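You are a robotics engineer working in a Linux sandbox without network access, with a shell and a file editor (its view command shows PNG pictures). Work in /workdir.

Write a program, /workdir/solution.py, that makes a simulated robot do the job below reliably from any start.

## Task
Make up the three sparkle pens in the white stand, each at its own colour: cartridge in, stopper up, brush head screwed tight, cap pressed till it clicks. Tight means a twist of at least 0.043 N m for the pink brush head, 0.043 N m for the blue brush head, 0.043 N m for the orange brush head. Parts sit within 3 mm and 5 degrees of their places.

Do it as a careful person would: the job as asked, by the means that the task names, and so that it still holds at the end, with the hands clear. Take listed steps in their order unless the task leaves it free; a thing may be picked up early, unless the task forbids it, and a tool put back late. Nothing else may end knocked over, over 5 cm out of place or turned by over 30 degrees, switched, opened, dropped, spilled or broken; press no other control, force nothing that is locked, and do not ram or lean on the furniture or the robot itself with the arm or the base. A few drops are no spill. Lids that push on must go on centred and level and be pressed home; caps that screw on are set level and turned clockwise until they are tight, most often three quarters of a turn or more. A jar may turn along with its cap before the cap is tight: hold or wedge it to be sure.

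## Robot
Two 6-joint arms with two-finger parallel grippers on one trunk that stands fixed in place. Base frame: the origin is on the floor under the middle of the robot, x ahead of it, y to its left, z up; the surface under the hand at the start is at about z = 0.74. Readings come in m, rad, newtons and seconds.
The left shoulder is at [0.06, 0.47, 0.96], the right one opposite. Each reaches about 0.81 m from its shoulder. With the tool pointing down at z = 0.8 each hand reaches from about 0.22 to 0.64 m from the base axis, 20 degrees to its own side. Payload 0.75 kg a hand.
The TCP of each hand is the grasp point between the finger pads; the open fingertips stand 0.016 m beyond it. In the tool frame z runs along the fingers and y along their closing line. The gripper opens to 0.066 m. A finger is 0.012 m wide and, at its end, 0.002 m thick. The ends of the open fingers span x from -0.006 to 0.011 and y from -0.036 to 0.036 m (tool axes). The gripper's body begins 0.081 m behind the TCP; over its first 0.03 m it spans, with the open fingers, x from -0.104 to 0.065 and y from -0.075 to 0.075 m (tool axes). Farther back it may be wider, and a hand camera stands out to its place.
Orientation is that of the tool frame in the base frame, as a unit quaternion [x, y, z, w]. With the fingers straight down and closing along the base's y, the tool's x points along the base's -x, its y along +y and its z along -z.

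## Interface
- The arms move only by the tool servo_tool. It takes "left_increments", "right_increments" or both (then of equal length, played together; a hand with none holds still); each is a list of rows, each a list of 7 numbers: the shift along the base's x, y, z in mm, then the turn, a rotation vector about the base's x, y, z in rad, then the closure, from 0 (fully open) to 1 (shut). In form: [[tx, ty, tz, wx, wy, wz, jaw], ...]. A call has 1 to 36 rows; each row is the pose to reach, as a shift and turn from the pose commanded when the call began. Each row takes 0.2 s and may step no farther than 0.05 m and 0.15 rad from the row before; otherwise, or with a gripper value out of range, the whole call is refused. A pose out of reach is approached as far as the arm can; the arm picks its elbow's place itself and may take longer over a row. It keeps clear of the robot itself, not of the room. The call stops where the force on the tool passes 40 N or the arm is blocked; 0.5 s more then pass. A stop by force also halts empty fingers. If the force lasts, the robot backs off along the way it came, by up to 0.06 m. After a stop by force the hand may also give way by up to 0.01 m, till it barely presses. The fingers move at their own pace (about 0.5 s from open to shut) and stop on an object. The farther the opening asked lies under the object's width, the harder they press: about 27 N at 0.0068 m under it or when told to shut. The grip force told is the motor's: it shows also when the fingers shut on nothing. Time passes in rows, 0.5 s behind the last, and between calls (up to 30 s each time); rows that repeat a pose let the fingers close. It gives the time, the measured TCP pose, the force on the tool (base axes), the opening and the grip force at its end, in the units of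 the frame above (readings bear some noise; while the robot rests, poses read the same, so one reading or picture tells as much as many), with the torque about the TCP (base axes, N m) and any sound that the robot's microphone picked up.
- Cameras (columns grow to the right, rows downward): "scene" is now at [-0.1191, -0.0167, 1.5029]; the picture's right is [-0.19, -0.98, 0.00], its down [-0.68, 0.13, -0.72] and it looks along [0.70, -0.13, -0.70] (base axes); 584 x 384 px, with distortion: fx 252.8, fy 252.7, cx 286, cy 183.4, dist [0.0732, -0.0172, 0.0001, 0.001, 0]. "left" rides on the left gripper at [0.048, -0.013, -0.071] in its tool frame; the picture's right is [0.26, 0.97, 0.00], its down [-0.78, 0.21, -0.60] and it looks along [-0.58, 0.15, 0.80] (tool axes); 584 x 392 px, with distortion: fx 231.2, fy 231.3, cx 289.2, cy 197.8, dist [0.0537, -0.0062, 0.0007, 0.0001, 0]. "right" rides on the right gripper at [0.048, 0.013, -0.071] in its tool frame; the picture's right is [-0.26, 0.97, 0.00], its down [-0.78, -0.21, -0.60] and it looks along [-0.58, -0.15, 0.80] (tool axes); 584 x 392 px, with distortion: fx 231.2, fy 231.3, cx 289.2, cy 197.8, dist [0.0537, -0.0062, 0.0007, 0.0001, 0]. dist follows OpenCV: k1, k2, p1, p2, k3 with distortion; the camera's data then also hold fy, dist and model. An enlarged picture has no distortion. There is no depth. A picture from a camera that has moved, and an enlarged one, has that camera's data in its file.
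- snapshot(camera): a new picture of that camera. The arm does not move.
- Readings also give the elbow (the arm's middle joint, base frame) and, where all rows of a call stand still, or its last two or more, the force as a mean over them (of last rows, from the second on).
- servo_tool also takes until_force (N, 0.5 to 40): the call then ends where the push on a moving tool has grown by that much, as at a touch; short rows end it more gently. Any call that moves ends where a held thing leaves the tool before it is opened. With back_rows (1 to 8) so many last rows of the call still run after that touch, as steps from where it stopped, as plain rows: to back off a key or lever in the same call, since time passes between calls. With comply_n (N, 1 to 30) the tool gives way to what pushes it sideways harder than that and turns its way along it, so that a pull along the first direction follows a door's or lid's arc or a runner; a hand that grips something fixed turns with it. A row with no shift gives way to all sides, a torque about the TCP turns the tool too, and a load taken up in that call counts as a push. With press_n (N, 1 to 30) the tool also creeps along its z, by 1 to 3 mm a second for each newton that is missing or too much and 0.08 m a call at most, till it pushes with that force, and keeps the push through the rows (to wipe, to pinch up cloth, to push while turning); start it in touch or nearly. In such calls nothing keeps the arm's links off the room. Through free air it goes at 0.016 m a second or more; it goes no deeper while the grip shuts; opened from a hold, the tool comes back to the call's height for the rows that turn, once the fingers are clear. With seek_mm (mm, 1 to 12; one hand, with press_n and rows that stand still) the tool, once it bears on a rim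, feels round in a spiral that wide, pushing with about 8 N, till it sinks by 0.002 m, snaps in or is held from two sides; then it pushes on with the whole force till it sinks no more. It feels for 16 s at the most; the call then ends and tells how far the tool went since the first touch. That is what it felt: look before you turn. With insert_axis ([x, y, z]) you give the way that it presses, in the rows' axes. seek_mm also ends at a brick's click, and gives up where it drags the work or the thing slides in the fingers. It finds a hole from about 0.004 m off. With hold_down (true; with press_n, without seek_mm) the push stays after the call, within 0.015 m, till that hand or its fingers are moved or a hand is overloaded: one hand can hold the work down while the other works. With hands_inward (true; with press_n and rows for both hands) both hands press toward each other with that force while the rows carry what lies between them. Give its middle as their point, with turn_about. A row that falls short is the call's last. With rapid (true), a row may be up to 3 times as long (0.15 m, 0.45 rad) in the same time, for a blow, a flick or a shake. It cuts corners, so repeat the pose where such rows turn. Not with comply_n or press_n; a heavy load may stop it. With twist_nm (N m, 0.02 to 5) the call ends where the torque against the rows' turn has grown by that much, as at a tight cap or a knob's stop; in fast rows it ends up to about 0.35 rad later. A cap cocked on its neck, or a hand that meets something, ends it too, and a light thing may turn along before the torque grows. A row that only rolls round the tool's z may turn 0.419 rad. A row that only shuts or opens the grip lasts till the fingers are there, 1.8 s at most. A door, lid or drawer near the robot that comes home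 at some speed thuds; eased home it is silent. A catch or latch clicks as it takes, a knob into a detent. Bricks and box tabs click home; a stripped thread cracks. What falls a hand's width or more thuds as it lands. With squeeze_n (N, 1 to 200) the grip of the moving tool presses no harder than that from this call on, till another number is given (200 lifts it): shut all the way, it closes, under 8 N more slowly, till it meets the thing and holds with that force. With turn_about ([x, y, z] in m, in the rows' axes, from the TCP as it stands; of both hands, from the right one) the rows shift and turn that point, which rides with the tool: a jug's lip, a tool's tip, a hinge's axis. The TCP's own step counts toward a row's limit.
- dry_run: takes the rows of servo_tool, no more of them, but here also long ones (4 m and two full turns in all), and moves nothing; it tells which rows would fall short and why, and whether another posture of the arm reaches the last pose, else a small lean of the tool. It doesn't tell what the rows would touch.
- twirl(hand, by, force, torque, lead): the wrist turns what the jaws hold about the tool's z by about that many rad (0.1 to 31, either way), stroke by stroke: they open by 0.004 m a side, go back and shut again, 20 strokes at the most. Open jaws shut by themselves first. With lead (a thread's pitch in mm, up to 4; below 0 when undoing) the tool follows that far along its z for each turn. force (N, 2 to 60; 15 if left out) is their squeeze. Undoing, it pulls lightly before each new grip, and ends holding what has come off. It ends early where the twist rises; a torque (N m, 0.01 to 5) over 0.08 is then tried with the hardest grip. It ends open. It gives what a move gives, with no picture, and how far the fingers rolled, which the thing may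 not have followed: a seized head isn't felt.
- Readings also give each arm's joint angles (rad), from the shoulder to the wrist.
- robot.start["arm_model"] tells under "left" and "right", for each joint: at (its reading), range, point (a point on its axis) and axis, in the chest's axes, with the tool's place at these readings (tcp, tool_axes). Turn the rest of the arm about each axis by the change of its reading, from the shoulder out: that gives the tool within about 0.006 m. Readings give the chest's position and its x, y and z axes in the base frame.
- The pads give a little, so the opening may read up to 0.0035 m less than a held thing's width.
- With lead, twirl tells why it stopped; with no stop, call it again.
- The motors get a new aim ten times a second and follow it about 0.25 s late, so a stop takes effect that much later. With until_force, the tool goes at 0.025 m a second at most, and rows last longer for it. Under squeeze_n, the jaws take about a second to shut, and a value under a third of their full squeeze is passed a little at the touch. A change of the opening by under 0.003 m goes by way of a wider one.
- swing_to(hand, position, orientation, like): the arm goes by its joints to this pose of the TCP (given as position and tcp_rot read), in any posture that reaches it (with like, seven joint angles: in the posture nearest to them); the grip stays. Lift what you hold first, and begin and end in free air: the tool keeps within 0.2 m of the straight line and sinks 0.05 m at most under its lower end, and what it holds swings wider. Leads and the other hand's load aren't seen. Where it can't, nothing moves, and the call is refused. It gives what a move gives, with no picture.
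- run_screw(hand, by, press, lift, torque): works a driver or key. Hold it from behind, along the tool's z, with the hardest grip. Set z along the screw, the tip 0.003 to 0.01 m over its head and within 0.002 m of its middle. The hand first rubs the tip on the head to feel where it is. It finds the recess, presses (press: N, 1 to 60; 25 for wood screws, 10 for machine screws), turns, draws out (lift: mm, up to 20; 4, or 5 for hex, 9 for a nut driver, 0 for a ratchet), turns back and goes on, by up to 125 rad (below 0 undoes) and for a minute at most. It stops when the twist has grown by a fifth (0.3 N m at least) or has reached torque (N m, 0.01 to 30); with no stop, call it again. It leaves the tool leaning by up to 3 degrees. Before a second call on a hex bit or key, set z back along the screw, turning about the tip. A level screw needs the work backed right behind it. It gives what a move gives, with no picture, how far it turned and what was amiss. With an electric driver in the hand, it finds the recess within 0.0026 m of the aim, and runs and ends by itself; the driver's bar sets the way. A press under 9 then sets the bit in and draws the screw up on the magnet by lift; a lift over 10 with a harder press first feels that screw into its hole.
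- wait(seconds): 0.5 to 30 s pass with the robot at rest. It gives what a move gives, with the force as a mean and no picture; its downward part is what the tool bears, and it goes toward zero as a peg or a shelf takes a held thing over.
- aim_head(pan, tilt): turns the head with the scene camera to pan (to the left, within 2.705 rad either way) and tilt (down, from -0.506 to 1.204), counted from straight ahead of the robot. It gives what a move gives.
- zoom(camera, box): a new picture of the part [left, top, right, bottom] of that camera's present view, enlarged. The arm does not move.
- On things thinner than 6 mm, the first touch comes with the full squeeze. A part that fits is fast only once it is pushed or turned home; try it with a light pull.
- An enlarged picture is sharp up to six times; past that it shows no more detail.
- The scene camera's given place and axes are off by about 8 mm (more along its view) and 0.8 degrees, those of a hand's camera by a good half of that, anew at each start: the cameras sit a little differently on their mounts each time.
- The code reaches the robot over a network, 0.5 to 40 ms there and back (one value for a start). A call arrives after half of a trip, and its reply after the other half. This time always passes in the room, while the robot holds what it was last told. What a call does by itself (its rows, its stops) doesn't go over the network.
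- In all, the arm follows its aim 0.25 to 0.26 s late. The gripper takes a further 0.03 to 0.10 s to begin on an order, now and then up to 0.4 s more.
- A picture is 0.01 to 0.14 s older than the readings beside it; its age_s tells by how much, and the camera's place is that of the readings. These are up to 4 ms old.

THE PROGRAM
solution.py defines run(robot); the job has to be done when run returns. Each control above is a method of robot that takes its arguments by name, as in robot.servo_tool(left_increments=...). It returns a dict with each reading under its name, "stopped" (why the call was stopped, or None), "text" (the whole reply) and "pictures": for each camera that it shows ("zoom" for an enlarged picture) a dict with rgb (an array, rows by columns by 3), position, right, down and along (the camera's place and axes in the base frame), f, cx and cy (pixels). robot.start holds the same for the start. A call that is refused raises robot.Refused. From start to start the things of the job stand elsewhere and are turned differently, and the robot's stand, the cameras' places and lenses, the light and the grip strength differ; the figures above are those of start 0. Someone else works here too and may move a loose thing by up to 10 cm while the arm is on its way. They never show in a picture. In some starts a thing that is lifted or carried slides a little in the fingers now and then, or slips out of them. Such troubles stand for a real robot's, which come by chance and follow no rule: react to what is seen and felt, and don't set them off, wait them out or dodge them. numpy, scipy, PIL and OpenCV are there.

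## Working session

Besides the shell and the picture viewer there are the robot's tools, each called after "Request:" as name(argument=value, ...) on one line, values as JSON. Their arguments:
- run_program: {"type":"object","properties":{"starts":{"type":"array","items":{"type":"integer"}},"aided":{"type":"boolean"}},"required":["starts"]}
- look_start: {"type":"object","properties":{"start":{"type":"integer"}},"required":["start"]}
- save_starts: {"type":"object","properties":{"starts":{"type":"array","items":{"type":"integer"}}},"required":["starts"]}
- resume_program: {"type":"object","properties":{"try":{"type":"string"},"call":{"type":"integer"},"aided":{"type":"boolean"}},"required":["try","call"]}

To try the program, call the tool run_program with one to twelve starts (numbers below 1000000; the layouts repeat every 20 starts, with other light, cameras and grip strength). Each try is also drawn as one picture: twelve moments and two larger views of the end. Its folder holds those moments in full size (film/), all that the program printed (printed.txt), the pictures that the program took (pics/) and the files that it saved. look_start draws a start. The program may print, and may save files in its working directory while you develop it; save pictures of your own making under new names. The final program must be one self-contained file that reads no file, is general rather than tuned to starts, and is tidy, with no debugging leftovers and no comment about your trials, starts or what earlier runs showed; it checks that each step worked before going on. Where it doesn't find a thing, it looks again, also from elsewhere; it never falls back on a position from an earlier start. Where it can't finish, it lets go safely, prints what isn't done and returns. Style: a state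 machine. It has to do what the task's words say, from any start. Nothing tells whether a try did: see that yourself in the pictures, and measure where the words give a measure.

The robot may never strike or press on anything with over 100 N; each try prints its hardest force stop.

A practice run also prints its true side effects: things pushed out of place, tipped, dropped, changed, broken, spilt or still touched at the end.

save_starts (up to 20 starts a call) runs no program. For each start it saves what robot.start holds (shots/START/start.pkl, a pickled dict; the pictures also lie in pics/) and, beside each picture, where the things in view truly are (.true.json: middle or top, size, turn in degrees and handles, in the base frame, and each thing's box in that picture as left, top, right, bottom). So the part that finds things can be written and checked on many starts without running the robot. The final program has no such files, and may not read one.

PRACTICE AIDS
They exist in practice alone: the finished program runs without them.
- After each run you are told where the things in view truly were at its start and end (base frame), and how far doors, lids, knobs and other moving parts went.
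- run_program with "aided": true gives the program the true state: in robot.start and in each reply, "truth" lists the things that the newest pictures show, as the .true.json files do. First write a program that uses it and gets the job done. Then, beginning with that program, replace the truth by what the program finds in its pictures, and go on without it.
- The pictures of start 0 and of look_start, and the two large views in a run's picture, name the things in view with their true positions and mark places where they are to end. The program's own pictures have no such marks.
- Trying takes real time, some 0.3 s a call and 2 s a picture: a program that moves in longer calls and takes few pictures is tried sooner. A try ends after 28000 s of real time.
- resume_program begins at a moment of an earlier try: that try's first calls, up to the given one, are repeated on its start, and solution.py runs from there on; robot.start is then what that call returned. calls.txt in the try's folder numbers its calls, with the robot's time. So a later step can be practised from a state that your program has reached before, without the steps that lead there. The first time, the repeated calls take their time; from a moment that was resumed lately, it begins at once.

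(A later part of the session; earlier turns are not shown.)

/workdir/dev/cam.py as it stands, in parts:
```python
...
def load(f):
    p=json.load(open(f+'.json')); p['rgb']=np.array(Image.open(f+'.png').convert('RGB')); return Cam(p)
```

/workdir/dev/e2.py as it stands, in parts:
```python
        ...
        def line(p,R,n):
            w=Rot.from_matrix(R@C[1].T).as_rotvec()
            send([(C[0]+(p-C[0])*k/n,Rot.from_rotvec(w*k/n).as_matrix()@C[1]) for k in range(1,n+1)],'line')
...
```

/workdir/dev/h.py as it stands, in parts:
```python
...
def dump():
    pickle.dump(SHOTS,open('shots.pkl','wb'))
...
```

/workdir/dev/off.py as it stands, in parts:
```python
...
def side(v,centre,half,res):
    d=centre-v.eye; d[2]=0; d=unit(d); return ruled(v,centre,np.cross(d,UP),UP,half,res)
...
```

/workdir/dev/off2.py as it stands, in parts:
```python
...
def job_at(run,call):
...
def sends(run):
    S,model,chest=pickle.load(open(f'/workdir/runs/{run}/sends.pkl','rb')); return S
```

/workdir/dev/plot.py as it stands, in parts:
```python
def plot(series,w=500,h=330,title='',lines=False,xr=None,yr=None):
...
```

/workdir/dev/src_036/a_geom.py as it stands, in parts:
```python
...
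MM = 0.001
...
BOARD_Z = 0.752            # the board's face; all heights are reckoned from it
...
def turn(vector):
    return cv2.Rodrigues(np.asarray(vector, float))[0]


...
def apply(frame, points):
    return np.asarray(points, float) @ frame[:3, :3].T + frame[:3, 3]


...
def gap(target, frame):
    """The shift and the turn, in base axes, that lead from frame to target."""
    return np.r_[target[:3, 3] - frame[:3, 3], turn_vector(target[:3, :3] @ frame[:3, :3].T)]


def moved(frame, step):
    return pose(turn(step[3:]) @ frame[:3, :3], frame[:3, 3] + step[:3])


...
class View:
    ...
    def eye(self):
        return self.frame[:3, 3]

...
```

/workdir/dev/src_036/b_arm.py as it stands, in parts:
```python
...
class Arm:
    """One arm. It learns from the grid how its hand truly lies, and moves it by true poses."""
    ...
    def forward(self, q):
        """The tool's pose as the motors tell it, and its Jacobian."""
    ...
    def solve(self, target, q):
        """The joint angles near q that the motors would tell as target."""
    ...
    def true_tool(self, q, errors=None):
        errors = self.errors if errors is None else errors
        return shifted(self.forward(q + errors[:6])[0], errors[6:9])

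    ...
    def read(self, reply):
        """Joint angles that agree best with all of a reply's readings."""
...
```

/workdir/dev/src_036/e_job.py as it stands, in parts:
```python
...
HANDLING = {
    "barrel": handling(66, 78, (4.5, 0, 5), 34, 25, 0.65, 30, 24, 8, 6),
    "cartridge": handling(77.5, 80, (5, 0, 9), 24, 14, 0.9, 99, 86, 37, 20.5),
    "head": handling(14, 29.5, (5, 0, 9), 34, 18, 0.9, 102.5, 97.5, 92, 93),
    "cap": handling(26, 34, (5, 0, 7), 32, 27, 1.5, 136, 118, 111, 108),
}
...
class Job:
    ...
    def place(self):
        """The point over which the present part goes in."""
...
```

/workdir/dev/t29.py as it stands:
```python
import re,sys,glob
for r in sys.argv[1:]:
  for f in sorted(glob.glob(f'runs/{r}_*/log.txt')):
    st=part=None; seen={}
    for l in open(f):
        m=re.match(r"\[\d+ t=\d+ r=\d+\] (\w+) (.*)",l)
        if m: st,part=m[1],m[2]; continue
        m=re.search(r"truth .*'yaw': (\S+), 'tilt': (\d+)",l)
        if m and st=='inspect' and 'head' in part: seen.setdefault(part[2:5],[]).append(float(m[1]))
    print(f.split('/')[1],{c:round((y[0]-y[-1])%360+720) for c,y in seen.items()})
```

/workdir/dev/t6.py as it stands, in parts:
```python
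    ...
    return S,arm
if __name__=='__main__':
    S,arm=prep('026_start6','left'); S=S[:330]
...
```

```bash
cd /workdir && cat > dev/t34.py <<'EOF'
import sys
exec(open('dev/off2.py').read())
run,c0,c1=sys.argv[1],int(sys.argv[2]),int(sys.argv[3])
S=sends(run)
ch=pickle.load(open(f'runs/{run}/checks.pkl','rb'))
job=job_at(run,max(c for c in ch if c<=c0))
np.set_printoptions(suppress=True,precision=1,linewidth=250)
for d in S:
    if c0<=d['call']<=c1:
        arm=job.arms[d['side']=='right']
        f0=arm.forward(d['q'])[0]
        asked=arm.solve(moved(f0,d['steps'][-1]),d['q2'])-d['q']
        print(d['call'],d['who'][0],'step',d['steps'][-1][:3]/MM,np.degrees(d['steps'][-1][3:]),'want',d.get('shift',np.zeros(3))/MM,'\n     load',d['load']*1e3,'asked',asked*1e3,'made',(d['q2']-d['q'])*1e3,'q',np.round(d['q2'],2).tolist())
EOF
python3 dev/t34.py 036_start111 1160 1175; sed -n '/^def tool_pose/,/^$/p' src/a_geom.py
```

```text
1160 nudge step [  2.8  -5.1 -12.2] [0. 0. 0.] want [ 0.2 -0.2 -7.1] 
     load [ 5.2  2.5 -9.  -1.2  3.   5.2] asked [-10.1   1.5  38.1  14.5 -29.6 -32.2] made [  0.4   0.8  30.6  11.6 -30.2 -23.9] q [0.72, 0.89, 0.82, 0.52, 1.05, -0.98]
1161 nudge step [  0.7  -0.8 -10.7] [0. 0. 0.] want [ 1.  -0.5 -6.7] 
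     load [-5.2  3.2  9.   1.2 -3.  -5.2] asked [ -1.9   8.5  19.8   9.1 -23.7 -18.3] made [ -4.    1.1  18.7  10.1 -22.  -20. ] q [0.72, 0.89, 0.84, 0.53, 1.03, -1.0]
1162 nudge step [-5.3  4.6 -7.1] [0. 0. 0.] want [-1.2  1.  -7.1] 
     load [-5.2 10.6  9.   1.2 -3.  -5.2] asked [ 12.4   1.5  21.    2.5 -25.6  -0.9] made [  4.7   1.1  29.1   3.2 -29.5  -3.1] q [0.72, 0.89, 0.87, 0.53, 1.0, -1.01]
1163 nudge step [ 7.1 -2.1 -1. ] [0. 0. 0.] want [ 1.1 -0.1 -6.2] 
     load [ 5.2 10.9  9.   1.2 -3.  -5.2] asked [-10.9  22.  -38.9  -1.4  20.   -0.9] made [ -3.3  18.1 -26.5  -0.   20.8  -0. ] q [0.72, 0.91, 0.84, 0.53, 1.02, -1.01]
1164 nudge step [ -5.8   2.7 -10.6] [0. 0. 0.] want [-0.1  0.5 -7.8] 
     load [-5.2 11.4 -9.  -0.2  3.  -5.2] asked [ 10.4  -2.5  40.9   9.  -38.3 -12.9] made [  0.2   1.7  29.5   7.6 -38.2 -14.2] q [0.72, 0.91, 0.87, 0.54, 0.98, -1.02]
1165 nudge step [-1.3  0.8 -7.8] [0. 0. 0.] want [-1.1  1.  -6.4] 
     load [ 5.   7.2  9.   1.2 -3.  -5.2] asked [  2.6   6.7  13.6   6.3 -18.7 -10.1] made [  3.5   0.1  11.7   6.8 -16.6 -10. ] q [0.72, 0.91, 0.88, 0.54, 0.96, -1.03]
1166 nudge step [ 4.8 -4.7 -3.4] [0. 0. 0.] want [ 0.7 -1.1 -3.5] 
     load [ 5.2 11.4  9.   1.2 -3.  -5.2] asked [-11.9   6.7  -1.2   6.3   1.3 -15.5] made [ -0.2   6.8   0.6   5.4  -0.9 -13.7] q [0.72, 0.92, 0.88, 0.55, 0.96, -1.04]
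1167 nudge step [ 0.8 -1.1  0.3] [-0.  0. -0.] want [ 1. -1.  0.] 
     load [-5.2 11.4  7.2  1.2 -0.7 -5.2] asked [-2.5 -0.8  0.6  0.8  1.4 -2.4] made [-4.   1.   0.2  1.4 -0.2 -3.9] q [0.72, 0.92, 0.88, 0.55, 0.96, -1.05]
1168 set_jaws step [0. 0. 0.] [0. 0. 0.] want [0. 0. 0.] 
     load [-5.2  9.6  7.6  0.6  0.8 -5.2] asked [-0. -0.  0.  0. -0. -0.] made [-3.3  0.8 17.1  1.7 -3.4 -5.4] q [0.72, 0.92, 0.9, 0.55, 0.96, -1.05]
1169 travel step [-6.1 13.1 13. ] [  2.4   1.7 -89.5] want [0. 0. 0.] 
     load [-5.2  8.8  9.  -1.1 -3.  -5.2] asked [  300.8    75.5  -188.  -1119.9   160.2  2287.5] made [  305.    119.1  -276.1 -1132.5   232.3  2251.1] q [1.02, 1.04, 0.62, -0.58, 1.19, 1.2]
1170 set_jaws step [0. 0. 0.] [0. 0. 0.] want [0. 0. 0.] 
     load [ 5.2 11.4 -9.  -1.2  3.   5.2] asked [-0. -0.  0. -0. -0.  0.] made [  0.2  13.4 -28.    0.4  19.4  -3.2] q [1.02, 1.05, 0.59, -0.58, 1.21, 1.19]
1171 travel step [  9.  -10.4  -8.7] [-0.6  0.3 89.7] want [0. 0. 0.] 
     load [ 5.  -2.   9.  -1.2 -3.   5.2] asked [ -308.2  -120.1   260.4  1120.3  -233.1 -2226.3] made [ -308.2   -96.5   214.9  1130.4  -178.6 -2202.6] q [0.71, 0.95, 0.81, 0.55, 1.03, -1.01]
1172 nudge step [-5.   3.7 -0.2] [ 0.1 -2.2 -0.4] want [-0.6  0.3  0. ] 
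     load [ -5.2 -11.4   9.    1.2  -3.   -5.2] asked [ 18.3 -35.9  71.2 -12.4 -71.7 -10.3] made [  7.8   4.7  42.2  -4.1 -57.7 -11.6] q [0.72, 0.96, 0.85, 0.55, 0.97, -1.02]
1173 nudge step [ 2.5  1.2 20.3] [ 0. -0.  0.] want [ 0.2 -0.3 15.1] 
     load [  5.2 -11.4   9.   -1.2  -3.   -5.2] asked [ -1.3  -8.9 -51.9 -19.6  52.9  35.7] made [  0.5  -4.1 -43.7 -20.3  52.8  28.2] q [0.72, 0.96, 0.81, 0.53, 1.03, -0.99]
1174 nudge step [-2.4 -1.9 -1.9] [ 1.  -1.6 -0.2] want [ 0.1 -0.5  3.1] 
     load [  3.4 -11.4  -9.   -1.2   3.    5.2] asked [  2.3 -41.1  93.6  21.2 -76.9 -45.4] made [  2.  -46.4  80.7  12.2 -73.8 -37.4] q [0.72, 0.91, 0.89, 0.54, 0.95, -1.03]
1175 set_jaws step [0. 0. 0.] [0. 0. 0.] want [0. 0. 0.] 
     load [  3.7 -11.4   9.    1.2  -3.   -5.2] asked [ 0. -0.  0.  0. -0. -0.] made [ 4.3 -8.  11.8  0.3 -7.3  0.5] q [0.73, 0.9, 0.9, 0.54, 0.94, -1.03]
def tool_pose(point, heading, tilt, in_tool=(0, 0, 0)):
    """Jaws level, fingers leaning tilt degrees from plumb toward heading, in_tool on point."""
    h, t = np.radians([heading, tilt])
    z = np.array([np.sin(t) * np.cos(h), np.sin(t) * np.sin(h), -np.cos(t)])
    y = np.array([-np.sin(h), np.cos(h), 0.0])
    rotation = np.c_[np.cross(y, z), y, z]
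    return pose(rotation, point - rotation @ np.asarray(in_tool, float))
```

```bash
cd /workdir && python3 dev/t29.py 036 2>&1 | tail -40; grep -c "STAND NOT SEEN" runs/036*/log.txt; grep -h EXC runs/036*/log.txt | sort | uniq -c
```

```text
036_start100 {'pin': 902, 'blu': 904, 'ora': 901}
036_start101 {'pin': 899, 'blu': 903, 'ora': 900}
036_start102 {'pin': 903, 'blu': 900, 'ora': 902}
036_start103 {'pin': 898, 'blu': 901, 'ora': 900}
036_start104 {'pin': 901, 'blu': 901, 'ora': 901}
036_start105 {'pin': 902, 'blu': 901, 'ora': 903}
036_start106 {'pin': 900, 'blu': 903, 'ora': 903}
036_start107 {'pin': 903, 'blu': 902, 'ora': 903}
036_start108 {'pin': 903, 'blu': 902, 'ora': 903}
036_start109 {'pin': 903, 'blu': 898, 'ora': 899}
036_start110 {'pin': 901, 'blu': 900, 'ora': 900}
036_start111 {'pin': 902, 'blu': 903, 'ora': 720}
runs/036_start100/log.txt:0
runs/036_start101/log.txt:0
runs/036_start102/log.txt:0
runs/036_start103/log.txt:0
runs/036_start104/log.txt:0
runs/036_start105/log.txt:0
runs/036_start106/log.txt:0
runs/036_start107/log.txt:0
runs/036_start108/log.txt:0
runs/036_start109/log.txt:0
runs/036_start110/log.txt:0
runs/036_start111/log.txt:0
      1    EXC Trouble("it sits in the fingers so that it can't be put in")
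      1    EXC Trouble('it is not in its place')
      6    EXC Trouble('neither hand can take it')
      1    EXC Trouble('the fingers did not close on it')
      1    EXC Trouble('the fingers met something')
```

```bash
cd /workdir && cat > dev/t35.py <<'EOF'
import sys
exec(open('dev/off2.py').read())
np.set_printoptions(suppress=True,precision=1,linewidth=250)
for path in sorted(sum([glob.glob(f'runs/{r}_start*') for r in sys.argv[1:]],[])):
    run=os.path.basename(path)
    try: S=sends(run); ch=pickle.load(open(f'runs/{run}/checks.pkl','rb'))
    except Exception: continue
    calls=sorted(ch)
    for c,c2 in zip(calls,calls[1:]):
        if pickle.loads(ch[c])[0]!='screw': continue
        job=job_at(run,c); place=job.place(); rows=[]; last=None; q2s=[]
        for d in S:
            if c<d['call']<=c2 and d['state']=='screw':
                arm=job.arms[d['side']=='right']
                P=lambda q:(apply(arm.true_tool(q,d['errors']),HANDLING['head'].point)-np.r_[place[:2],BOARD_Z+0.1015])/MM
                if d['who'][0]=='set_jaws' and d['jaw']==1: shut=(P(d['q']),P(d['q2'])); side=d['side']
                if d['who'][0]=='travel' and d['jaw']==1: rows.append((shut[0],shut[1],P(d['q2']))); q2s+= [d['q'][2],d['q2'][2]]
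        if not rows: continue
        R=np.array(rows)
        print(run,job.part[0][:3],side[0],'q2 %.2f-%.2f'%(min(q2s),max(q2s)),'first z',R[0,:,2],'shutmove max %.1f'%np.linalg.norm(R[:,1]-R[:,0],axis=1).max(),'rise max %.1f min %.1f'%((R[:,2,2]-R[:,1,2]).max(),(R[:,2,2]-R[:,1,2]).min()),'xy max %.1f'%np.linalg.norm(R[:,2,:2],axis=1).max(),len(R))
EOF
python3 dev/t35.py 034 035 036
```

```text
034_start31 pin l q2 1.30-1.51 first z [-0.1 -2.7  2.3] shutmove max 4.5 rise max 5.1 min -0.9 xy max 4.0 12
034_start31 blu l q2 0.75-1.21 first z [-1.7 -2.3  0.1] shutmove max 8.2 rise max 2.4 min -3.9 xy max 2.9 22
034_start31 ora r q2 0.56-1.14 first z [ 0.2 -4.8  2.4] shutmove max 7.4 rise max 7.2 min -2.5 xy max 5.3 12
034_start39 pin l q2 1.43-1.61 first z [-0.9 -1.5 -0.3] shutmove max 3.1 rise max 5.1 min -0.3 xy max 4.7 13
034_start39 blu l q2 0.74-1.27 first z [ 0.6 -1.5  3.1] shutmove max 4.7 rise max 4.6 min -0.9 xy max 2.8 19
034_start39 ora r q2 0.91-1.24 first z [-0.8 -1.1  1. ] shutmove max 5.5 rise max 8.4 min -0.3 xy max 4.3 12
034_start51 pin l q2 1.29-1.51 first z [ 0.  -1.7  2.1] shutmove max 2.1 rise max 3.8 min -0.6 xy max 3.2 12
034_start51 blu l q2 0.74-1.21 first z [-0.2 -4.8 -4.9] shutmove max 7.1 rise max 5.3 min -1.3 xy max 3.5 26
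034_start51 ora r q2 0.58-1.07 first z [ 0.7 -3.4  3.6] shutmove max 5.2 rise max 7.0 min -0.2 xy max 3.9 10
034_start55 pin l q2 0.92-1.17 first z [-0.2 -2.5  3.4] shutmove max 3.8 rise max 7.2 min -0.5 xy max 3.7 17
034_start55 blu r q2 1.29-1.64 first z [ 0.4 -1.8 -1.6] shutmove max 2.3 rise max 3.6 min -0.4 xy max 4.1 16
034_start55 ora r q2 1.47-1.89 first z [-0.1 -1.7 -0.6] shutmove max 2.0 rise max 4.1 min -0.7 xy max 2.7 16
035_start21 pin l q2 1.63-1.79 first z [ 0.2 -0.7  0.7] shutmove max 2.7 rise max 1.9 min -0.7 xy max 3.2 21
035_start21 blu l q2 0.76-1.44 first z [ 0.6 -0.3  1. ] shutmove max 5.9 rise max 1.3 min -5.3 xy max 2.5 21
035_start21 ora r q2 0.66-1.16 first z [ 0.2 -2.3  4.8] shutmove max 3.0 rise max 7.5 min -0.4 xy max 4.2 21
035_start22 pin l q2 1.03-1.34 first z [-0.1 -0.6  0.9] shutmove max 4.5 rise max 4.3 min -0.4 xy max 3.9 21
035_start22 blu r q2 0.28-1.02 first z [-0.4  1.   0.9] shutmove max 7.1 rise max 8.8 min -3.5 xy max 4.1 21
035_start22 ora r q2 0.86-1.28 first z [-0.5 -3.1  0.3] shutmove max 4.6 rise max 4.4 min -3.1 xy max 4.7 21
035_start23 blu l q2 0.72-1.22 first z [ 0.1 -0.   1.5] shutmove max 9.7 rise max 11.5 min -1.5 xy max 4.2 21
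035_start23 ora r q2 0.93-1.38 first z [-2.  -3.5  1.7] shutmove max 3.8 rise max 6.1 min -1.5 xy max 3.9 21
035_start24 pin r q2 0.54-0.96 first z [-1.  -5.3  3.7] shutmove max 5.7 rise max 13.4 min -0.9 xy max 4.5 21
035_start24 blu r q2 0.73-1.08 first z [-1.1 -3.9  6.1] shutmove max 6.3 rise max 10.0 min -1.8 xy max 4.5 21
035_start24 ora r q2 1.08-1.51 first z [ 0.1 -2.2  1.4] shutmove max 4.2 rise max 5.1 min -1.0 xy max 3.7 21
035_start25 pin l q2 1.02-1.28 first z [-0.5 -2.1  2.7] shutmove max 4.1 rise max 7.5 min -1.7 xy max 4.9 21
035_start25 ora r q2 1.65-1.80 first z [-0.8 -2.3  0.7] shutmove max 3.1 rise max 3.6 min -1.0 xy max 2.6 21
035_start27 pin l q2 0.99-1.31 first z [-0.9 -3.2  1.1] shutmove max 3.3 rise max 10.0 min -1.2 xy max 3.9 21
035_start27 blu r q2 0.74-1.27 first z [ 0.1 -0.5  7. ] shutmove max 6.6 rise max 8.9 min -4.3 xy max 3.6 21
035_start27 ora r q2 1.19-1.59 first z [-0.8 -2.1  1.3] shutmove max 2.4 rise max 5.5 min -0.5 xy max 3.8 21
036_start100 pin l q2 1.28-1.55 first z [ 0.  -2.2  2.1] shutmove max 3.4 rise max 6.2 min -0.8 xy max 3.9 21
036_start100 blu l q2 0.71-1.10 first z [1.5 3.1 2.5] shutmove max 6.2 rise max 2.8 min -3.2 xy max 3.3 25
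036_start100 ora r q2 0.52-1.12 first z [-0.3 -4.   0.8] shutmove max 5.4 rise max 6.9 min -0.8 xy max 4.2 21
036_start101 pin l q2 1.64-1.78 first z [-0.8 -0.7  0.5] shutmove max 2.8 rise max 2.4 min -0.6 xy max 4.4 21
036_start101 blu l q2 0.84-1.27 first z [-1.6 -2.4 -1.1] shutmove max 5.0 rise max 2.3 min -2.9 xy max 2.6 22
036_start101 ora r q2 0.66-1.17 first z [0.4 1.  1.2] shutmove max 4.8 rise max 13.2 min -1.2 xy max 4.9 21
036_start102 pin l q2 1.05-1.34 first z [-0.1 -4.   3.8] shutmove max 4.2 rise max 7.8 min -0.4 xy max 3.0 23
036_start102 blu r q2 0.60-1.00 first z [ 0.3 -1.6  0.9] shutmove max 6.9 rise max 5.3 min -1.5 xy max 3.7 22
036_start102 ora r q2 0.78-1.14 first z [-0.1 -4.4 -0.4] shutmove max 4.7 rise max 6.7 min -0.4 xy max 4.6 22
036_start103 pin l q2 0.80-1.13 first z [-0.6 -3.7  2. ] shutmove max 6.0 rise max 6.3 min -0.8 xy max 3.8 21
036_start103 blu r q2 0.67-1.03 first z [-1.2 -1.3  6.7] shutmove max 5.4 rise max 11.9 min -0.9 xy max 4.4 21
036_start103 ora r q2 0.94-1.38 first z [ 0.7 -2.8  2.2] shutmove max 3.7 rise max 7.4 min -0.7 xy max 3.7 21
036_start104 pin r q2 0.56-0.95 first z [ 0.2 -4.3 -0.1] shutmove max 5.8 rise max 14.4 min -2.1 xy max 5.1 21
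036_start104 blu r q2 0.73-1.09 first z [-2.  -5.5 -1.5] shutmove max 4.8 rise max 9.9 min -2.4 xy max 4.6 21
036_start104 ora r q2 1.09-1.50 first z [-0.  -2.7  3.1] shutmove max 3.5 rise max 5.8 min -1.1 xy max 3.7 21
036_start105 pin l q2 1.01-1.28 first z [-0.6 -3.6  2.2] shutmove max 4.0 rise max 5.8 min -0.7 xy max 4.3 21
036_start105 blu r q2 1.27-1.63 first z [-1.1 -1.2  1.3] shutmove max 1.7 rise max 5.1 min -0.4 xy max 4.9 21
036_start105 ora r q2 1.39-1.88 first z [-0.1 -0.9  0.7] shutmove max 2.9 rise max 3.4 min -1.3 xy max 2.7 21
036_start106 pin l q2 1.44-1.63 first z [-0.  -0.6  0.6] shutmove max 2.1 rise max 3.6 min -0.9 xy max 3.8 21
036_start106 blu l q2 0.77-1.29 first z [ 0.1 -0.2  1.9] shutmove max 4.6 rise max 2.9 min -3.5 xy max 2.4 21
036_start106 ora r q2 0.75-1.25 first z [-0.8 -5.8  0.9] shutmove max 5.1 rise max 7.1 min -0.3 xy max 4.0 21
036_start107 pin l q2 0.90-1.19 first z [ 0.2 -2.2  0.9] shutmove max 2.9 rise max 9.0 min -1.8 xy max 4.1 21
036_start107 blu r q2 0.73-1.27 first z [-0.   1.5  1.5] shutmove max 3.8 rise max 4.6 min -1.2 xy max 4.2 21
036_start107 ora r q2 1.06-1.58 first z [ 0.1 -2.5  0. ] shutmove max 2.9 rise max 2.7 min -0.4 xy max 4.1 21
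036_start108 pin l q2 1.46-1.64 first z [-0.4 -1.9  1.2] shutmove max 2.5 rise max 4.1 min -0.6 xy max 2.9 21
036_start108 blu r q2 0.63-1.16 first z [1.1 0.8 0.2] shutmove max 4.0 rise max 8.2 min -2.0 xy max 4.6 21
036_start108 ora r q2 1.05-1.52 first z [-1.4 -2.2  2.4] shutmove max 2.8 rise max 5.3 min -0.5 xy max 5.9 21
036_start109 pin l q2 0.73-1.16 first z [-0.7 -5.7 -0.1] shutmove max 5.4 rise max 17.9 min -5.1 xy max 4.5 21
036_start109 blu r q2 0.40-0.97 first z [-0.1 -0.1  4.1] shutmove max 6.1 rise max 20.5 min -2.2 xy max 7.4 24
036_start109 ora r q2 0.63-1.13 first z [ 0.5 -2.7  3.7] shutmove max 6.2 rise max 9.9 min -4.0 xy max 4.5 21
036_start110 pin l q2 0.66-1.22 first z [ 0.7 -0.   0.5] shutmove max 3.1 rise max 9.6 min -1.5 xy max 4.6 21
036_start110 blu r q2 0.48-0.98 first z [-1.2  4.1  3. ] shutmove max 5.5 rise max 7.9 min -3.1 xy max 4.0 21
036_start110 ora r q2 0.84-1.24 first z [-0.2 -4.   0.9] shutmove max 4.8 rise max 7.6 min -1.4 xy max 4.1 21
036_start111 pin l q2 1.30-1.52 first z [ 0.1 -3.   2.3] shutmove max 3.6 rise max 6.1 min -1.8 xy max 3.9 21
036_start111 blu l q2 0.75-1.20 first z [-0.4 -3.2 -3.5] shutmove max 5.5 rise max 2.6 min -5.4 xy max 3.2 25
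036_start111 ora r q2 0.62-0.90 first z [-1.1 -7.6  6.8] shutmove max 7.5 rise max 14.3 min 14.3 xy max 4.7 1
```

```bash
cd /workdir && cat > dev/t36.py <<'EOF'
import sys
exec(open('dev/off2.py').read())
np.set_printoptions(suppress=True,precision=1,linewidth=250)
run,c0,c1=sys.argv[1],int(sys.argv[2]),int(sys.argv[3])
S=sends(run); ch=pickle.load(open(f'runs/{run}/checks.pkl','rb'))
job=job_at(run,max(c for c in ch if c<=c0))
C={}
for d in S:
    arm=job.arms[d['side']=='right']
    if d['side'] not in C: C[d['side']]=arm.forward(d['q'])[0]
    C[d['side']]=moved(C[d['side']],d['steps'][-1])
    if c0<=d['call']<=c1:
        g=gap(C[d['side']],arm.forward(d['q2'])[0])
        print(d['call'],d['side'][0],d['who'][0],len(d['steps']),g[:3]/MM,np.degrees(g[3:]),(arm.solve(C[d['side']],d['q2'])-d['q2'])*1e3,d['reply'][d['side']+'_force'])
EOF
python3 dev/t36.py 036_start111 1 60;  python3 dev/t36.py 036_start111 1155 1178; sed -n '/^def moved/,/^$/p;/^def gap/,/^$/p' src/a_geom.py
```

```text
1 l set_jaws 2 [-0.  -0.1 -0. ] [-0. -0. -0.] [ 0.2  0.1 -0.1  0.1 -0.1  0.1] [0.9, -0.7, 1.8]
2 l travel 13 [-0.7  1.4 -2.4] [ 0.8 -0.1 -0. ] [  4.3  -5.1  12.4 -13.1 -13.6   3. ] [1.0, -0.3, -1.5]
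3 r set_jaws 2 [ 0.2 -0.3 -0.1] [-0.1 -0.1  0. ] [ 0.   0.1  0.2 -1.7  0.4 -0. ] [-0.9, -1.0, -0.6]
4 r travel 16 [ 2.3 -2.4 -4.1] [-1.2  0.   0.1] [  9.6   4.4   9.7 -19.5 -21.2   5.8] [-3.7, 2.1, -3.2]
19 l travel 14 [ 2.  -4.8 -1.1] [ 0.4 -0.6 -0.6] [ 10.3  14.8 -17.3 -13.7   0.5   3.9] [-3.5, 4.9, -0.4]
20 l glance 1 [ 1.9 -4.7 -1.2] [ 0.4 -0.6 -0.6] [ 10.2  15.  -17.2 -13.4   1.    3.9] [-4.1, 3.6, -0.8]
22 l travel 9 [ 2.8 -0.6 -1.1] [ 0.5 -1.6 -0.1] [  7.9  -2.1   5.9 -23.1 -23.1   9.4] [-4.3, 3.0, -0.8]
23 l glance 1 [ 2.7 -0.6 -1.1] [ 0.5 -1.6 -0.1] [  8.2  -2.3   6.1 -23.3 -23.    9.5] [-5.3, 2.6, -1.3]
25 l travel 17 [-0.7 -0.8 -1. ] [-0.2  0.   0.2] [ 1.8  0.6  2.9  2.1 -4.5  6.2] [4.9, -2.3, -0.1]
26 l glance 1 [-0.6 -0.8 -1. ] [-0.2  0.   0.2] [ 1.7  0.7  2.7  2.  -4.6  6.1] [4.0, -2.8, -0.1]
28 l travel 13 [ 5.4 -0.7 -0.3] [ 0.4 -0.7  0.8] [  3.3  10.  -12.8 -41.2 -15.4  42.9] [-4.6, 1.0, 0.7]
29 l glance 1 [ 5.2 -0.7 -0.3] [ 0.5 -0.7  0.7] [  3.8   9.5 -12.8 -44.5 -14.7  44.4] [-4.2, 2.4, 1.5]
31 l travel 8 [ 1.3 -5.5  6.6] [-0.8 -0.3  0.2] [  5.5  -1.1 -20.6   6.4   9.6   2.9] [1.0, 0.1, -3.2]
32 l glance 1 [ 1.4 -5.3  6.4] [-0.8 -0.3  0.2] [  5.1  -0.9 -20.2   6.7   9.1   2.9] [1.1, 0.8, -2.5]
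34 l travel 24 [-0.5  2.1  1. ] [ 1.  -0.5  0. ] [  1.4  -7.9   3.3 -12.7  -9.3   0.3] [0.5, -0.4, -1.9]
35 r travel 17 [1.2 3.6 1.3] [-0.3 -0.9  0.1] [  8.1  11.6 -23.7 -16.7   8.2   7.4] [-4.2, -7.7, -2.2]
36 r glance 1 [1.1 3.6 1.3] [-0.3 -0.9  0.1] [  8.2  11.2 -23.2 -16.7   8.3   7.4] [-5.2, -7.3, -1.2]
38 r travel 9 [2.9 1.5 0.7] [ 0.1 -1.9  0.2] [  6.8  -6.9  10.3 -24.  -27.    4.5] [-6.8, -8.0, -2.1]
39 r glance 1 [2.8 1.5 0.4] [ 0.1 -1.9  0.1] [  6.7  -8.   13.4 -23.4 -30.    5. ] [-6.8, -6.7, -1.8]
41 r travel 17 [-0.8  1.3  3.6] [ 0.3 -0.4 -0.1] [ 4.5 -6.7 -1.3 -3.4  1.2  8.3] [3.8, 5.9, -0.5]
42 r glance 1 [-0.7  1.4  3.6] [ 0.4 -0.4 -0.1] [ 4.4 -6.5 -1.7 -3.3  1.   7.6] [4.2, 5.5, 0.5]
44 r travel 13 [5.5 3.6 3.5] [ 0.3 -1.3 -0.5] [  2.7   8.1 -18.  -45.6 -10.5  41.4] [-5.4, -6.2, 0.7]
45 r glance 1 [5.4 3.5 3.3] [ 0.3 -1.3 -0.5] [  2.7   8.1 -17.6 -45.6 -10.5  41.4] [-4.8, -4.0, 1.0]
47 r travel 8 [0.1 5.2 0.6] [ 0.3 -0.3 -0.6] [  7.5  13.8 -21.8  -8.9   9.3  19. ] [-2.1, -6.5, -0.4]
48 r glance 1 [0.  5.2 0.6] [ 0.3 -0.3 -0.5] [  7.3  12.9 -20.2  -9.    7.2  19. ] [-2.2, -6.5, -0.2]
50 r travel 27 [-2.6 -0.2 -5.4] [-1.2  0.1  0.3] [ 11.8 -11.9  27.9 -20.3 -20.6   5.2] [4.1, -0.3, 2.1]
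51 r travel 3 [-1.7  0.2 -5.1] [-1.4 -0.   0.4] [ 16.3 -11.7  27.4 -23.3 -23.8   7.7] [3.7, -2.5, 2.2]
52 l travel 3 [-2.1  0.8 -4.3] [0.8 0.4 0. ] [  6.   -5.9  19.4 -15.4 -13.1   5. ] [3.7, 1.6, 2.8]
1155 r set_jaws 2 [ 0.3  3.3 14.8] [ 0.7 -1.6 -0.5] [  9.4 -17.4  -8.7 -28.9   0.5  28.1] [1.2, 1.3, -1.5]
1156 r travel 24 [3.2 1.4 3.9] [ 0.2 -2.1 -0.4] [  5.3 -14.   14.5 -17.3 -34.9  -4.2] [-8.9, -6.7, -0.6]
1157 r travel 2 [3.1 1.7 4.1] [ 0.4 -2.1 -1.1] [  7.2 -21.3  29.9 -20.6 -49.5   6.9] [-9.6, -7.5, -0.5]
1158 r nudge 2 [ 1.7 -0.3  5. ] [ 0.3 -2.  -0.9] [  5.  -30.5  44.4 -14.6 -48.9  -2.3] [3.5, 2.7, 1.5]
1159 r nudge 1 [-0.5  4.   7.6] [ 0.5 -2.3 -0.8] [ 13.5 -30.3  36.3 -20.1 -50.4   6.3] [-7.8, -5.8, -0.4]
1160 r nudge 2 [ 3.1 -1.3  4.6] [ 0.3 -2.1 -1. ] [  2.9 -29.8  44.  -15.6 -50.4  -2.4] [3.2, 3.4, 1.0]
1161 r nudge 2 [ 1.8 -0.8 -0.6] [-0.  -1.8 -1. ] [  5.1 -22.   44.8 -15.8 -52.3  -0.9] [1.9, 1.7, 2.8]
1162 r nudge 2 [-1.3  3.2  1.9] [ 0.1 -1.9 -0.5] [ 12.9 -20.8  35.1 -16.7 -47.7   2.2] [2.8, 2.1, 1.5]
1163 r nudge 2 [4.4 1.3 3.9] [ 0.4 -2.4 -0.9] [  5.  -18.2  25.5 -17.4 -49.7  -0.1] [-9.4, -7.3, -0.3]
1164 r nudge 2 [-2.3  4.4  2.5] [ 0.2 -2.  -0.4] [ 15.3 -21.8  35.7 -15.8 -49.5   2. ] [3.4, 2.7, 2.2]
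1165 r nudge 2 [-2.2  3.4 -2.4] [-0.1 -1.7 -0.5] [ 14.4 -14.8  37.1 -16.  -51.6   2. ] [1.5, 0.5, 2.0]
1166 r nudge 1 [ 3.4 -1.4 -1.7] [-0.  -1.7 -1.1] [  2.6 -15.3  36.1 -14.3 -49.9  -0.7] [-0.6, 0.0, 1.2]
1167 r nudge 1 [ 2.4 -0.9 -0.9] [-0.  -1.7 -1. ] [  4.2 -17.1  36.5 -14.8 -48.4   0.7] [-0.3, -0.4, 1.5]
1168 r set_jaws 2 [3.4 2.7 5.6] [ 0.5 -2.2 -0.9] [  7.5 -17.9  19.4 -16.5 -45.    6.1] [-7.1, -5.8, 0.3]
1169 r travel 19 [1.2 3.7 4.2] [ 0.3 -0.1 -0.7] [  2.4  34.2 -80.7   6.1  42.4 -10.2] [-7.8, -12.1, 0.2]
1170 r set_jaws 2 [0.5 3.7 3.7] [ 0.5 -0.1 -0.3] [  2.3  20.9 -52.7   5.7  23.   -7. ] [-4.9, -9.7, 0.1]
1171 r travel 19 [4.9 1.6 4.3] [ 0.4 -1.9 -0.7] [  2.9  -9.8   6.9 -14.7 -31.9   1.2] [-9.0, -7.1, 0.7]
1172 r nudge 1 [ 0.9  4.5 20. ] [ 0.8 -3.3 -0.4] [ 13.5 -49.4  34.8 -23.7 -45.7   3.8] [10.0, 10.0, -1.7]
1173 r nudge 4 [ 3.4  5.3 26.2] [ 1.4 -3.5 -0.8] [ 11.7 -52.2  22.7 -24.6 -43.3  11.8] [-0.6, -0.1, -3.7]
1174 r nudge 1 [ 0.5  4.4 18.8] [ 1.1 -2.8 -0.7] [ 12.2 -45.5  33.1 -15.7 -46.2   5.7] [10.2, 9.5, -1.3]
1175 r set_jaws 2 [ 2.8  3.3 17.6] [ 1.1 -2.7 -0.7] [  7.9 -37.6  21.3 -16.  -38.9   5.3] [3.9, 4.3, 0.2]
1176 r set_jaws 2 [ 2.8  3.2 17.3] [ 1.1 -2.6 -0.7] [  7.8 -36.9  20.8 -15.6 -38.3   6.1] [2.9, 1.8, -2.0]
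1177 r travel 7 [ 2.4 -1.5 17.6] [ 0.9 -2.9 -0.9] [  3.4 -49.5  40.7 -16.8 -44.7  -1.2] [8.4, 7.8, -0.2]
1178 l travel 3 [-1.2  2.8 -7.2] [ 0.6  1.  -0.1] [  0.9   7.2  17.7 -16.2 -12.3  -1.9] [0.8, -1.7, 1.1]
def gap(target, frame):
    """The shift and the turn, in base axes, that lead from frame to target."""
    return np.r_[target[:3, 3] - frame[:3, 3], turn_vector(target[:3, :3] @ frame[:3, :3].T)]

def moved(frame, step):
    return pose(turn(step[3:]) @ frame[:3, :3], frame[:3, 3] + step[:3])
```

```bash
cd /workdir && cat > dev/t37.py <<'EOF'
# collect (q, offset, direction) with the integrated command
import sys
exec(open('dev/off2.py').read())
out={}
for path in sorted(sum([glob.glob(f'runs/{r}_start*') for r in sys.argv[1:]],[])):
    run=os.path.basename(path)
    try: S=sends(run); ch=pickle.load(open(f'runs/{run}/checks.pkl','rb'))
    except Exception: continue
    job=job_at(run,min(ch)); C={}; Q={}
    for d in S:
        side=d['side']; arm=job.arms[side=='right']
        if side not in C: C[side]=arm.forward(d['q'])[0]; Q[side]=d['q']; out[run,side]=dict(arm=arm,calls=[])
        path=[Q[side]]
        for s in d['steps']: path.append(arm.solve(moved(C[side],s),path[-1]))
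        C[side]=moved(C[side],d['steps'][-1]); Q[side]=path[-1]
        out[run,side]['calls'].append(dict(call=d['call'],path=np.array(path),q=d['q'],q2=d['q2'],who=d['who'][0],state=d['state'],jaw=d['jaw'],carried=d['carried'],clock=d['reply']['clock'],force=d['reply'][side+'_force'],torque=d['reply'][side+'_torque'],width=d['reply'][side+'_grip_width']))
    print(run,flush=True)
pickle.dump({k:dict(arm={a:b for a,b in v['arm'].__dict__.items() if a in('axes','points','zero','home','limits','side')},calls=v['calls']) for k,v in out.items()},open('dev/cmd.pkl','wb'))
EOF
time python3 dev/t37.py 036; sed -n 1,60p src/a_geom.py
```

```text
036_start100
036_start101
036_start102
036_start103
036_start104
036_start105
036_start106
036_start107
036_start108
036_start109
036_start110
036_start111
from collections import Counter
from copy import copy
from functools import lru_cache
from itertools import product
from typing import NamedTuple

import cv2
import numpy as np
from scipy.ndimage import gaussian_filter1d
from scipy.spatial import ConvexHull
from scipy.spatial.distance import cdist
from scipy.spatial.transform import Rotation

MM = 0.001
UP = np.array([0.0, 0.0, 1.0])
BOARD_Z = 0.752            # the board's face; all heights are reckoned from it
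TABLE_Z = BOARD_Z - 12 * MM
BOARD_HALF = np.array([165, 360]) * MM
GRID = 25.4 * MM           # pitch of the grid printed on the board


class Trouble(Exception):
    """A step did not go as it should."""


# ---------------------------------------------------------------- geometry

def unit(v):
    return v / np.linalg.norm(v, axis=-1, keepdims=True)


def turn(vector):
    return cv2.Rodrigues(np.asarray(vector, float))[0]


def turn_vector(matrix):
    return Rotation.from_matrix(matrix).as_rotvec()


def pose(rotation=np.eye(3), position=(0, 0, 0)):
    u, _, vt = np.linalg.svd(rotation)
    result = np.eye(4)
    result[:3, :3], result[:3, 3] = u @ vt, position
    return result


def inverse(frame):
    return pose(frame[:3, :3].T, -frame[:3, :3].T @ frame[:3, 3])


def apply(frame, points):
    return np.asarray(points, float) @ frame[:3, :3].T + frame[:3, 3]


def shifted(frame, shift):
    return pose(frame[:3, :3], frame[:3, 3] + shift)


def turned_about(frame, vector, point):
    rotation = turn(vector)
real	1m12.153s
user	1m11.822s
sys	0m0.287s
```

```bash
cd /workdir && cat > dev/t38.py <<'EOF'
exec(open('dev/off2.py').read())
import matplotlib; matplotlib.use('Agg'); import matplotlib.pyplot as plt
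D=pickle.load(open('dev/cmd.pkl','rb'))
def mk(d):
    a=Arm.__new__(Arm); a.__dict__.update(d); return a
def levers(a,q):
    rotation, shift, axes, points = np.eye(3), np.zeros(3), [], []
    for axis, point, angle in zip(a.axes, a.points, q - a.zero):
        axes.append(rotation @ axis); points.append(rotation @ point + shift)
        rotation = rotation @ turn(axis * angle); shift = points[-1] - rotation @ point
    tcp=rotation@a.home[:3,3]+shift
    A,P=np.array(axes),np.array(points)
    return np.array([np.cross(A,p-P)[:,2]*(np.arange(6)<n) for p,n in((P[2],2),(P[4],4),(tcp,6))])
if __name__=='__main__':
  import sys
  fig,ax=plt.subplots(4,6,figsize=(22,14))
  for r,key in enumerate([('036_start111','right'),('036_start111','left'),('036_start109','right'),('036_start103','left')]):
    a=mk(D[key]['arm']); X=[];Y=[];Sg=[]
    for c in D[key]['calls']:
        if c['who']!='nudge': continue
        asked=c['path'][-1]-c['path'][0]; made=c['q2']-c['q']
        s=np.sign(made)*((np.abs(made)>5e-3)&(made*asked>0))
        L=levers(a,c['q2']); X.append(L[2]); Y.append(c['path'][-1]-c['q2']); Sg.append(s)
    X,Y,Sg=map(np.array,(X,Y,Sg))
    for j in range(6):
        for s,col in((0,'0.7'),(1,'r'),(-1,'b')): ax[r,j].plot(X[Sg[:,j]==s,j],Y[Sg[:,j]==s,j]*1e3,'.',color=col)
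        ax[r,j].set_title(f'{key} j{j}')
  plt.tight_layout(); plt.savefig('v/a.png',dpi=70)
EOF
python3 dev/t38.py
```

```text
Traceback (most recent call last):
  File "/workdir/dev/t38.py", line 2, in <module>
    import matplotlib; matplotlib.use('Agg'); import matplotlib.pyplot as plt
    ^^^^^^^^^^^^^^^^^
ModuleNotFoundError: No module named 'matplotlib'
```

View /workdir/v/a.png

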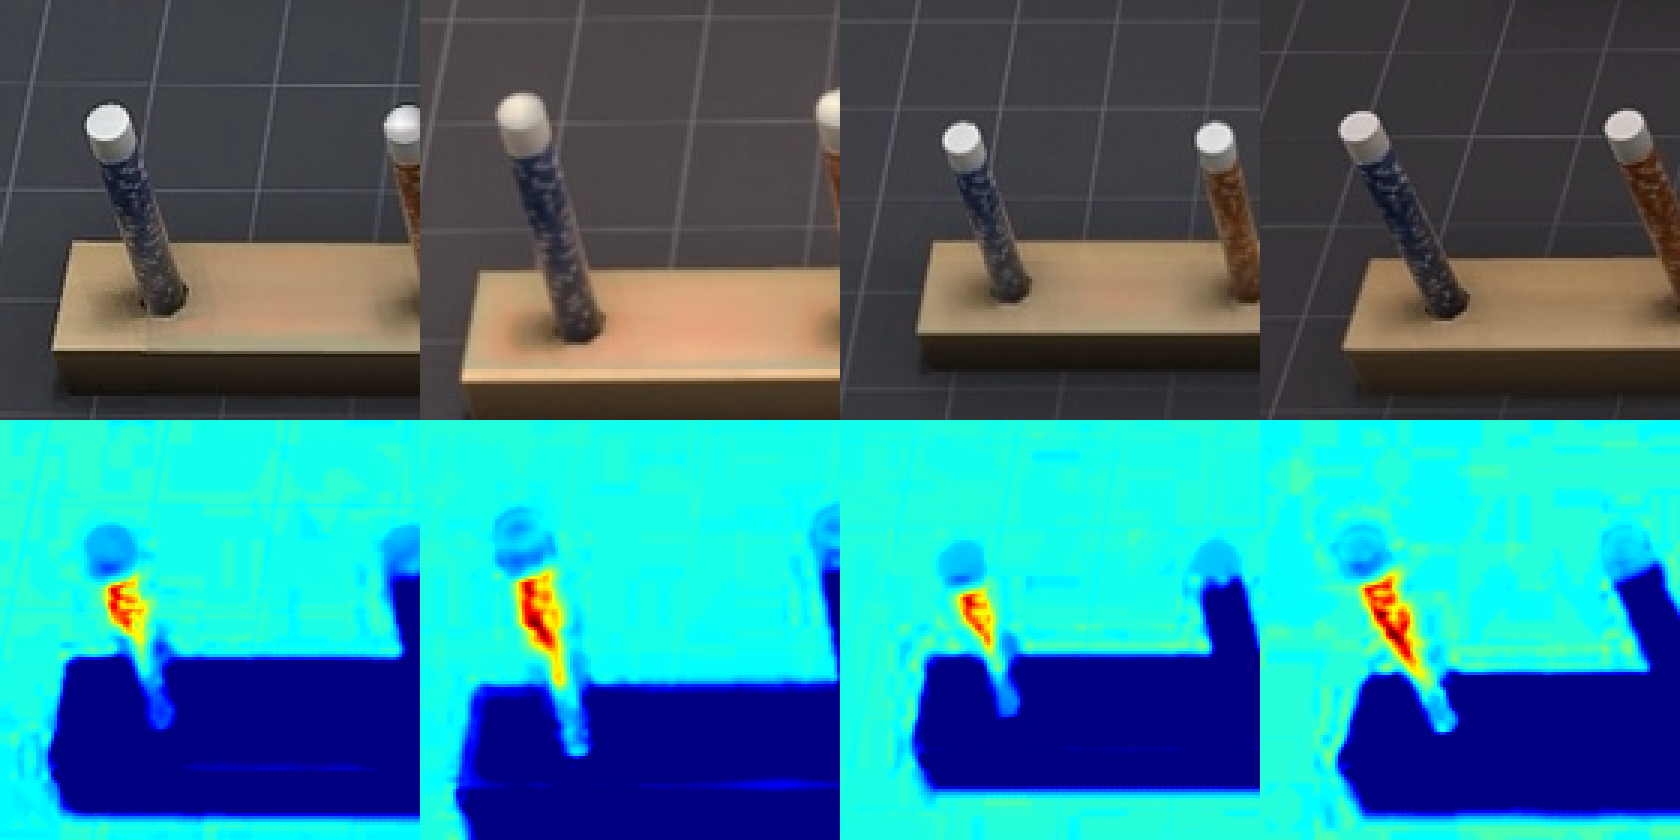

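```bash
cd /workdir && cat > dev/plot.py <<'EOF'
def panel(series,title,size=(330,260)):
    """series: list of (x,y,bgr)"""
    W,H=size; im=np.full((H,W,3),255,np.uint8)
    xs=np.concatenate([np.ravel(s[0]) for s in series]); ys=np.concatenate([np.ravel(s[1]) for s in series])
    x0,x1=xs.min(),xs.max()+1e-9; y0,y1=np.percentile(ys,0.3),np.percentile(ys,99.7)+1e-9
    P=lambda x,y:(int(35+(x-x0)/(x1-x0)*(W-45)),int(H-20-(y-y0)/(y1-y0)*(H-45)))
    if y0<0<y1: cv2.line(im,P(x0,0),P(x1,0),(200,200,200),1)
    for x,y,c in series:
        for a,b in zip(x,y): cv2.circle(im,P(a,b),1,c,-1)
    T=lambda t,p: cv2.putText(im,t,p,0,0.4,(0,0,0),1,cv2.LINE_AA)
    T(title,(40,12)); T('%.0f'%y1,(0,28)); T('%.0f'%y0,(0,H-20)); T('%.2f'%x0,(30,H-5)); T('%.2f'%x1,(W-40,H-5))
    cv2.rectangle(im,(0,0),(W-1,H-1),(0,0,0),1)
    return im
def grid(rows,path='/workdir/v/a.png'): cv2.imwrite(path,np.vstack([np.hstack(r) for r in rows]))
EOF
python3 - <<'EOF'
s=open('/workdir/dev/t38.py').read()
s=s.replace("import matplotlib; matplotlib.use('Agg'); import matplotlib.pyplot as plt","exec(open('dev/plot.py').read())")
s=s.replace("  fig,ax=plt.subplots(4,6,figsize=(22,14))","  R=[]")
s=s[:s.index("    for j in range(6):")]+"""    R.append([panel([((X[:,j] if j else np.arange(len(X)))[Sg[:,j]==s],Y[Sg[:,j]==s,j]*1e3,col) for s,col in((0,(190,190,190)),(1,(0,0,255)),(-1,(255,0,0)))],f'{key[0][-3:]}{key[1]} j{j}') for j in range(6)])
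  grid(R)
"""
open('/workdir/dev/t38.py','w').write(s)
EOF
python3 dev/t38.py
```

```text
(no output)
```

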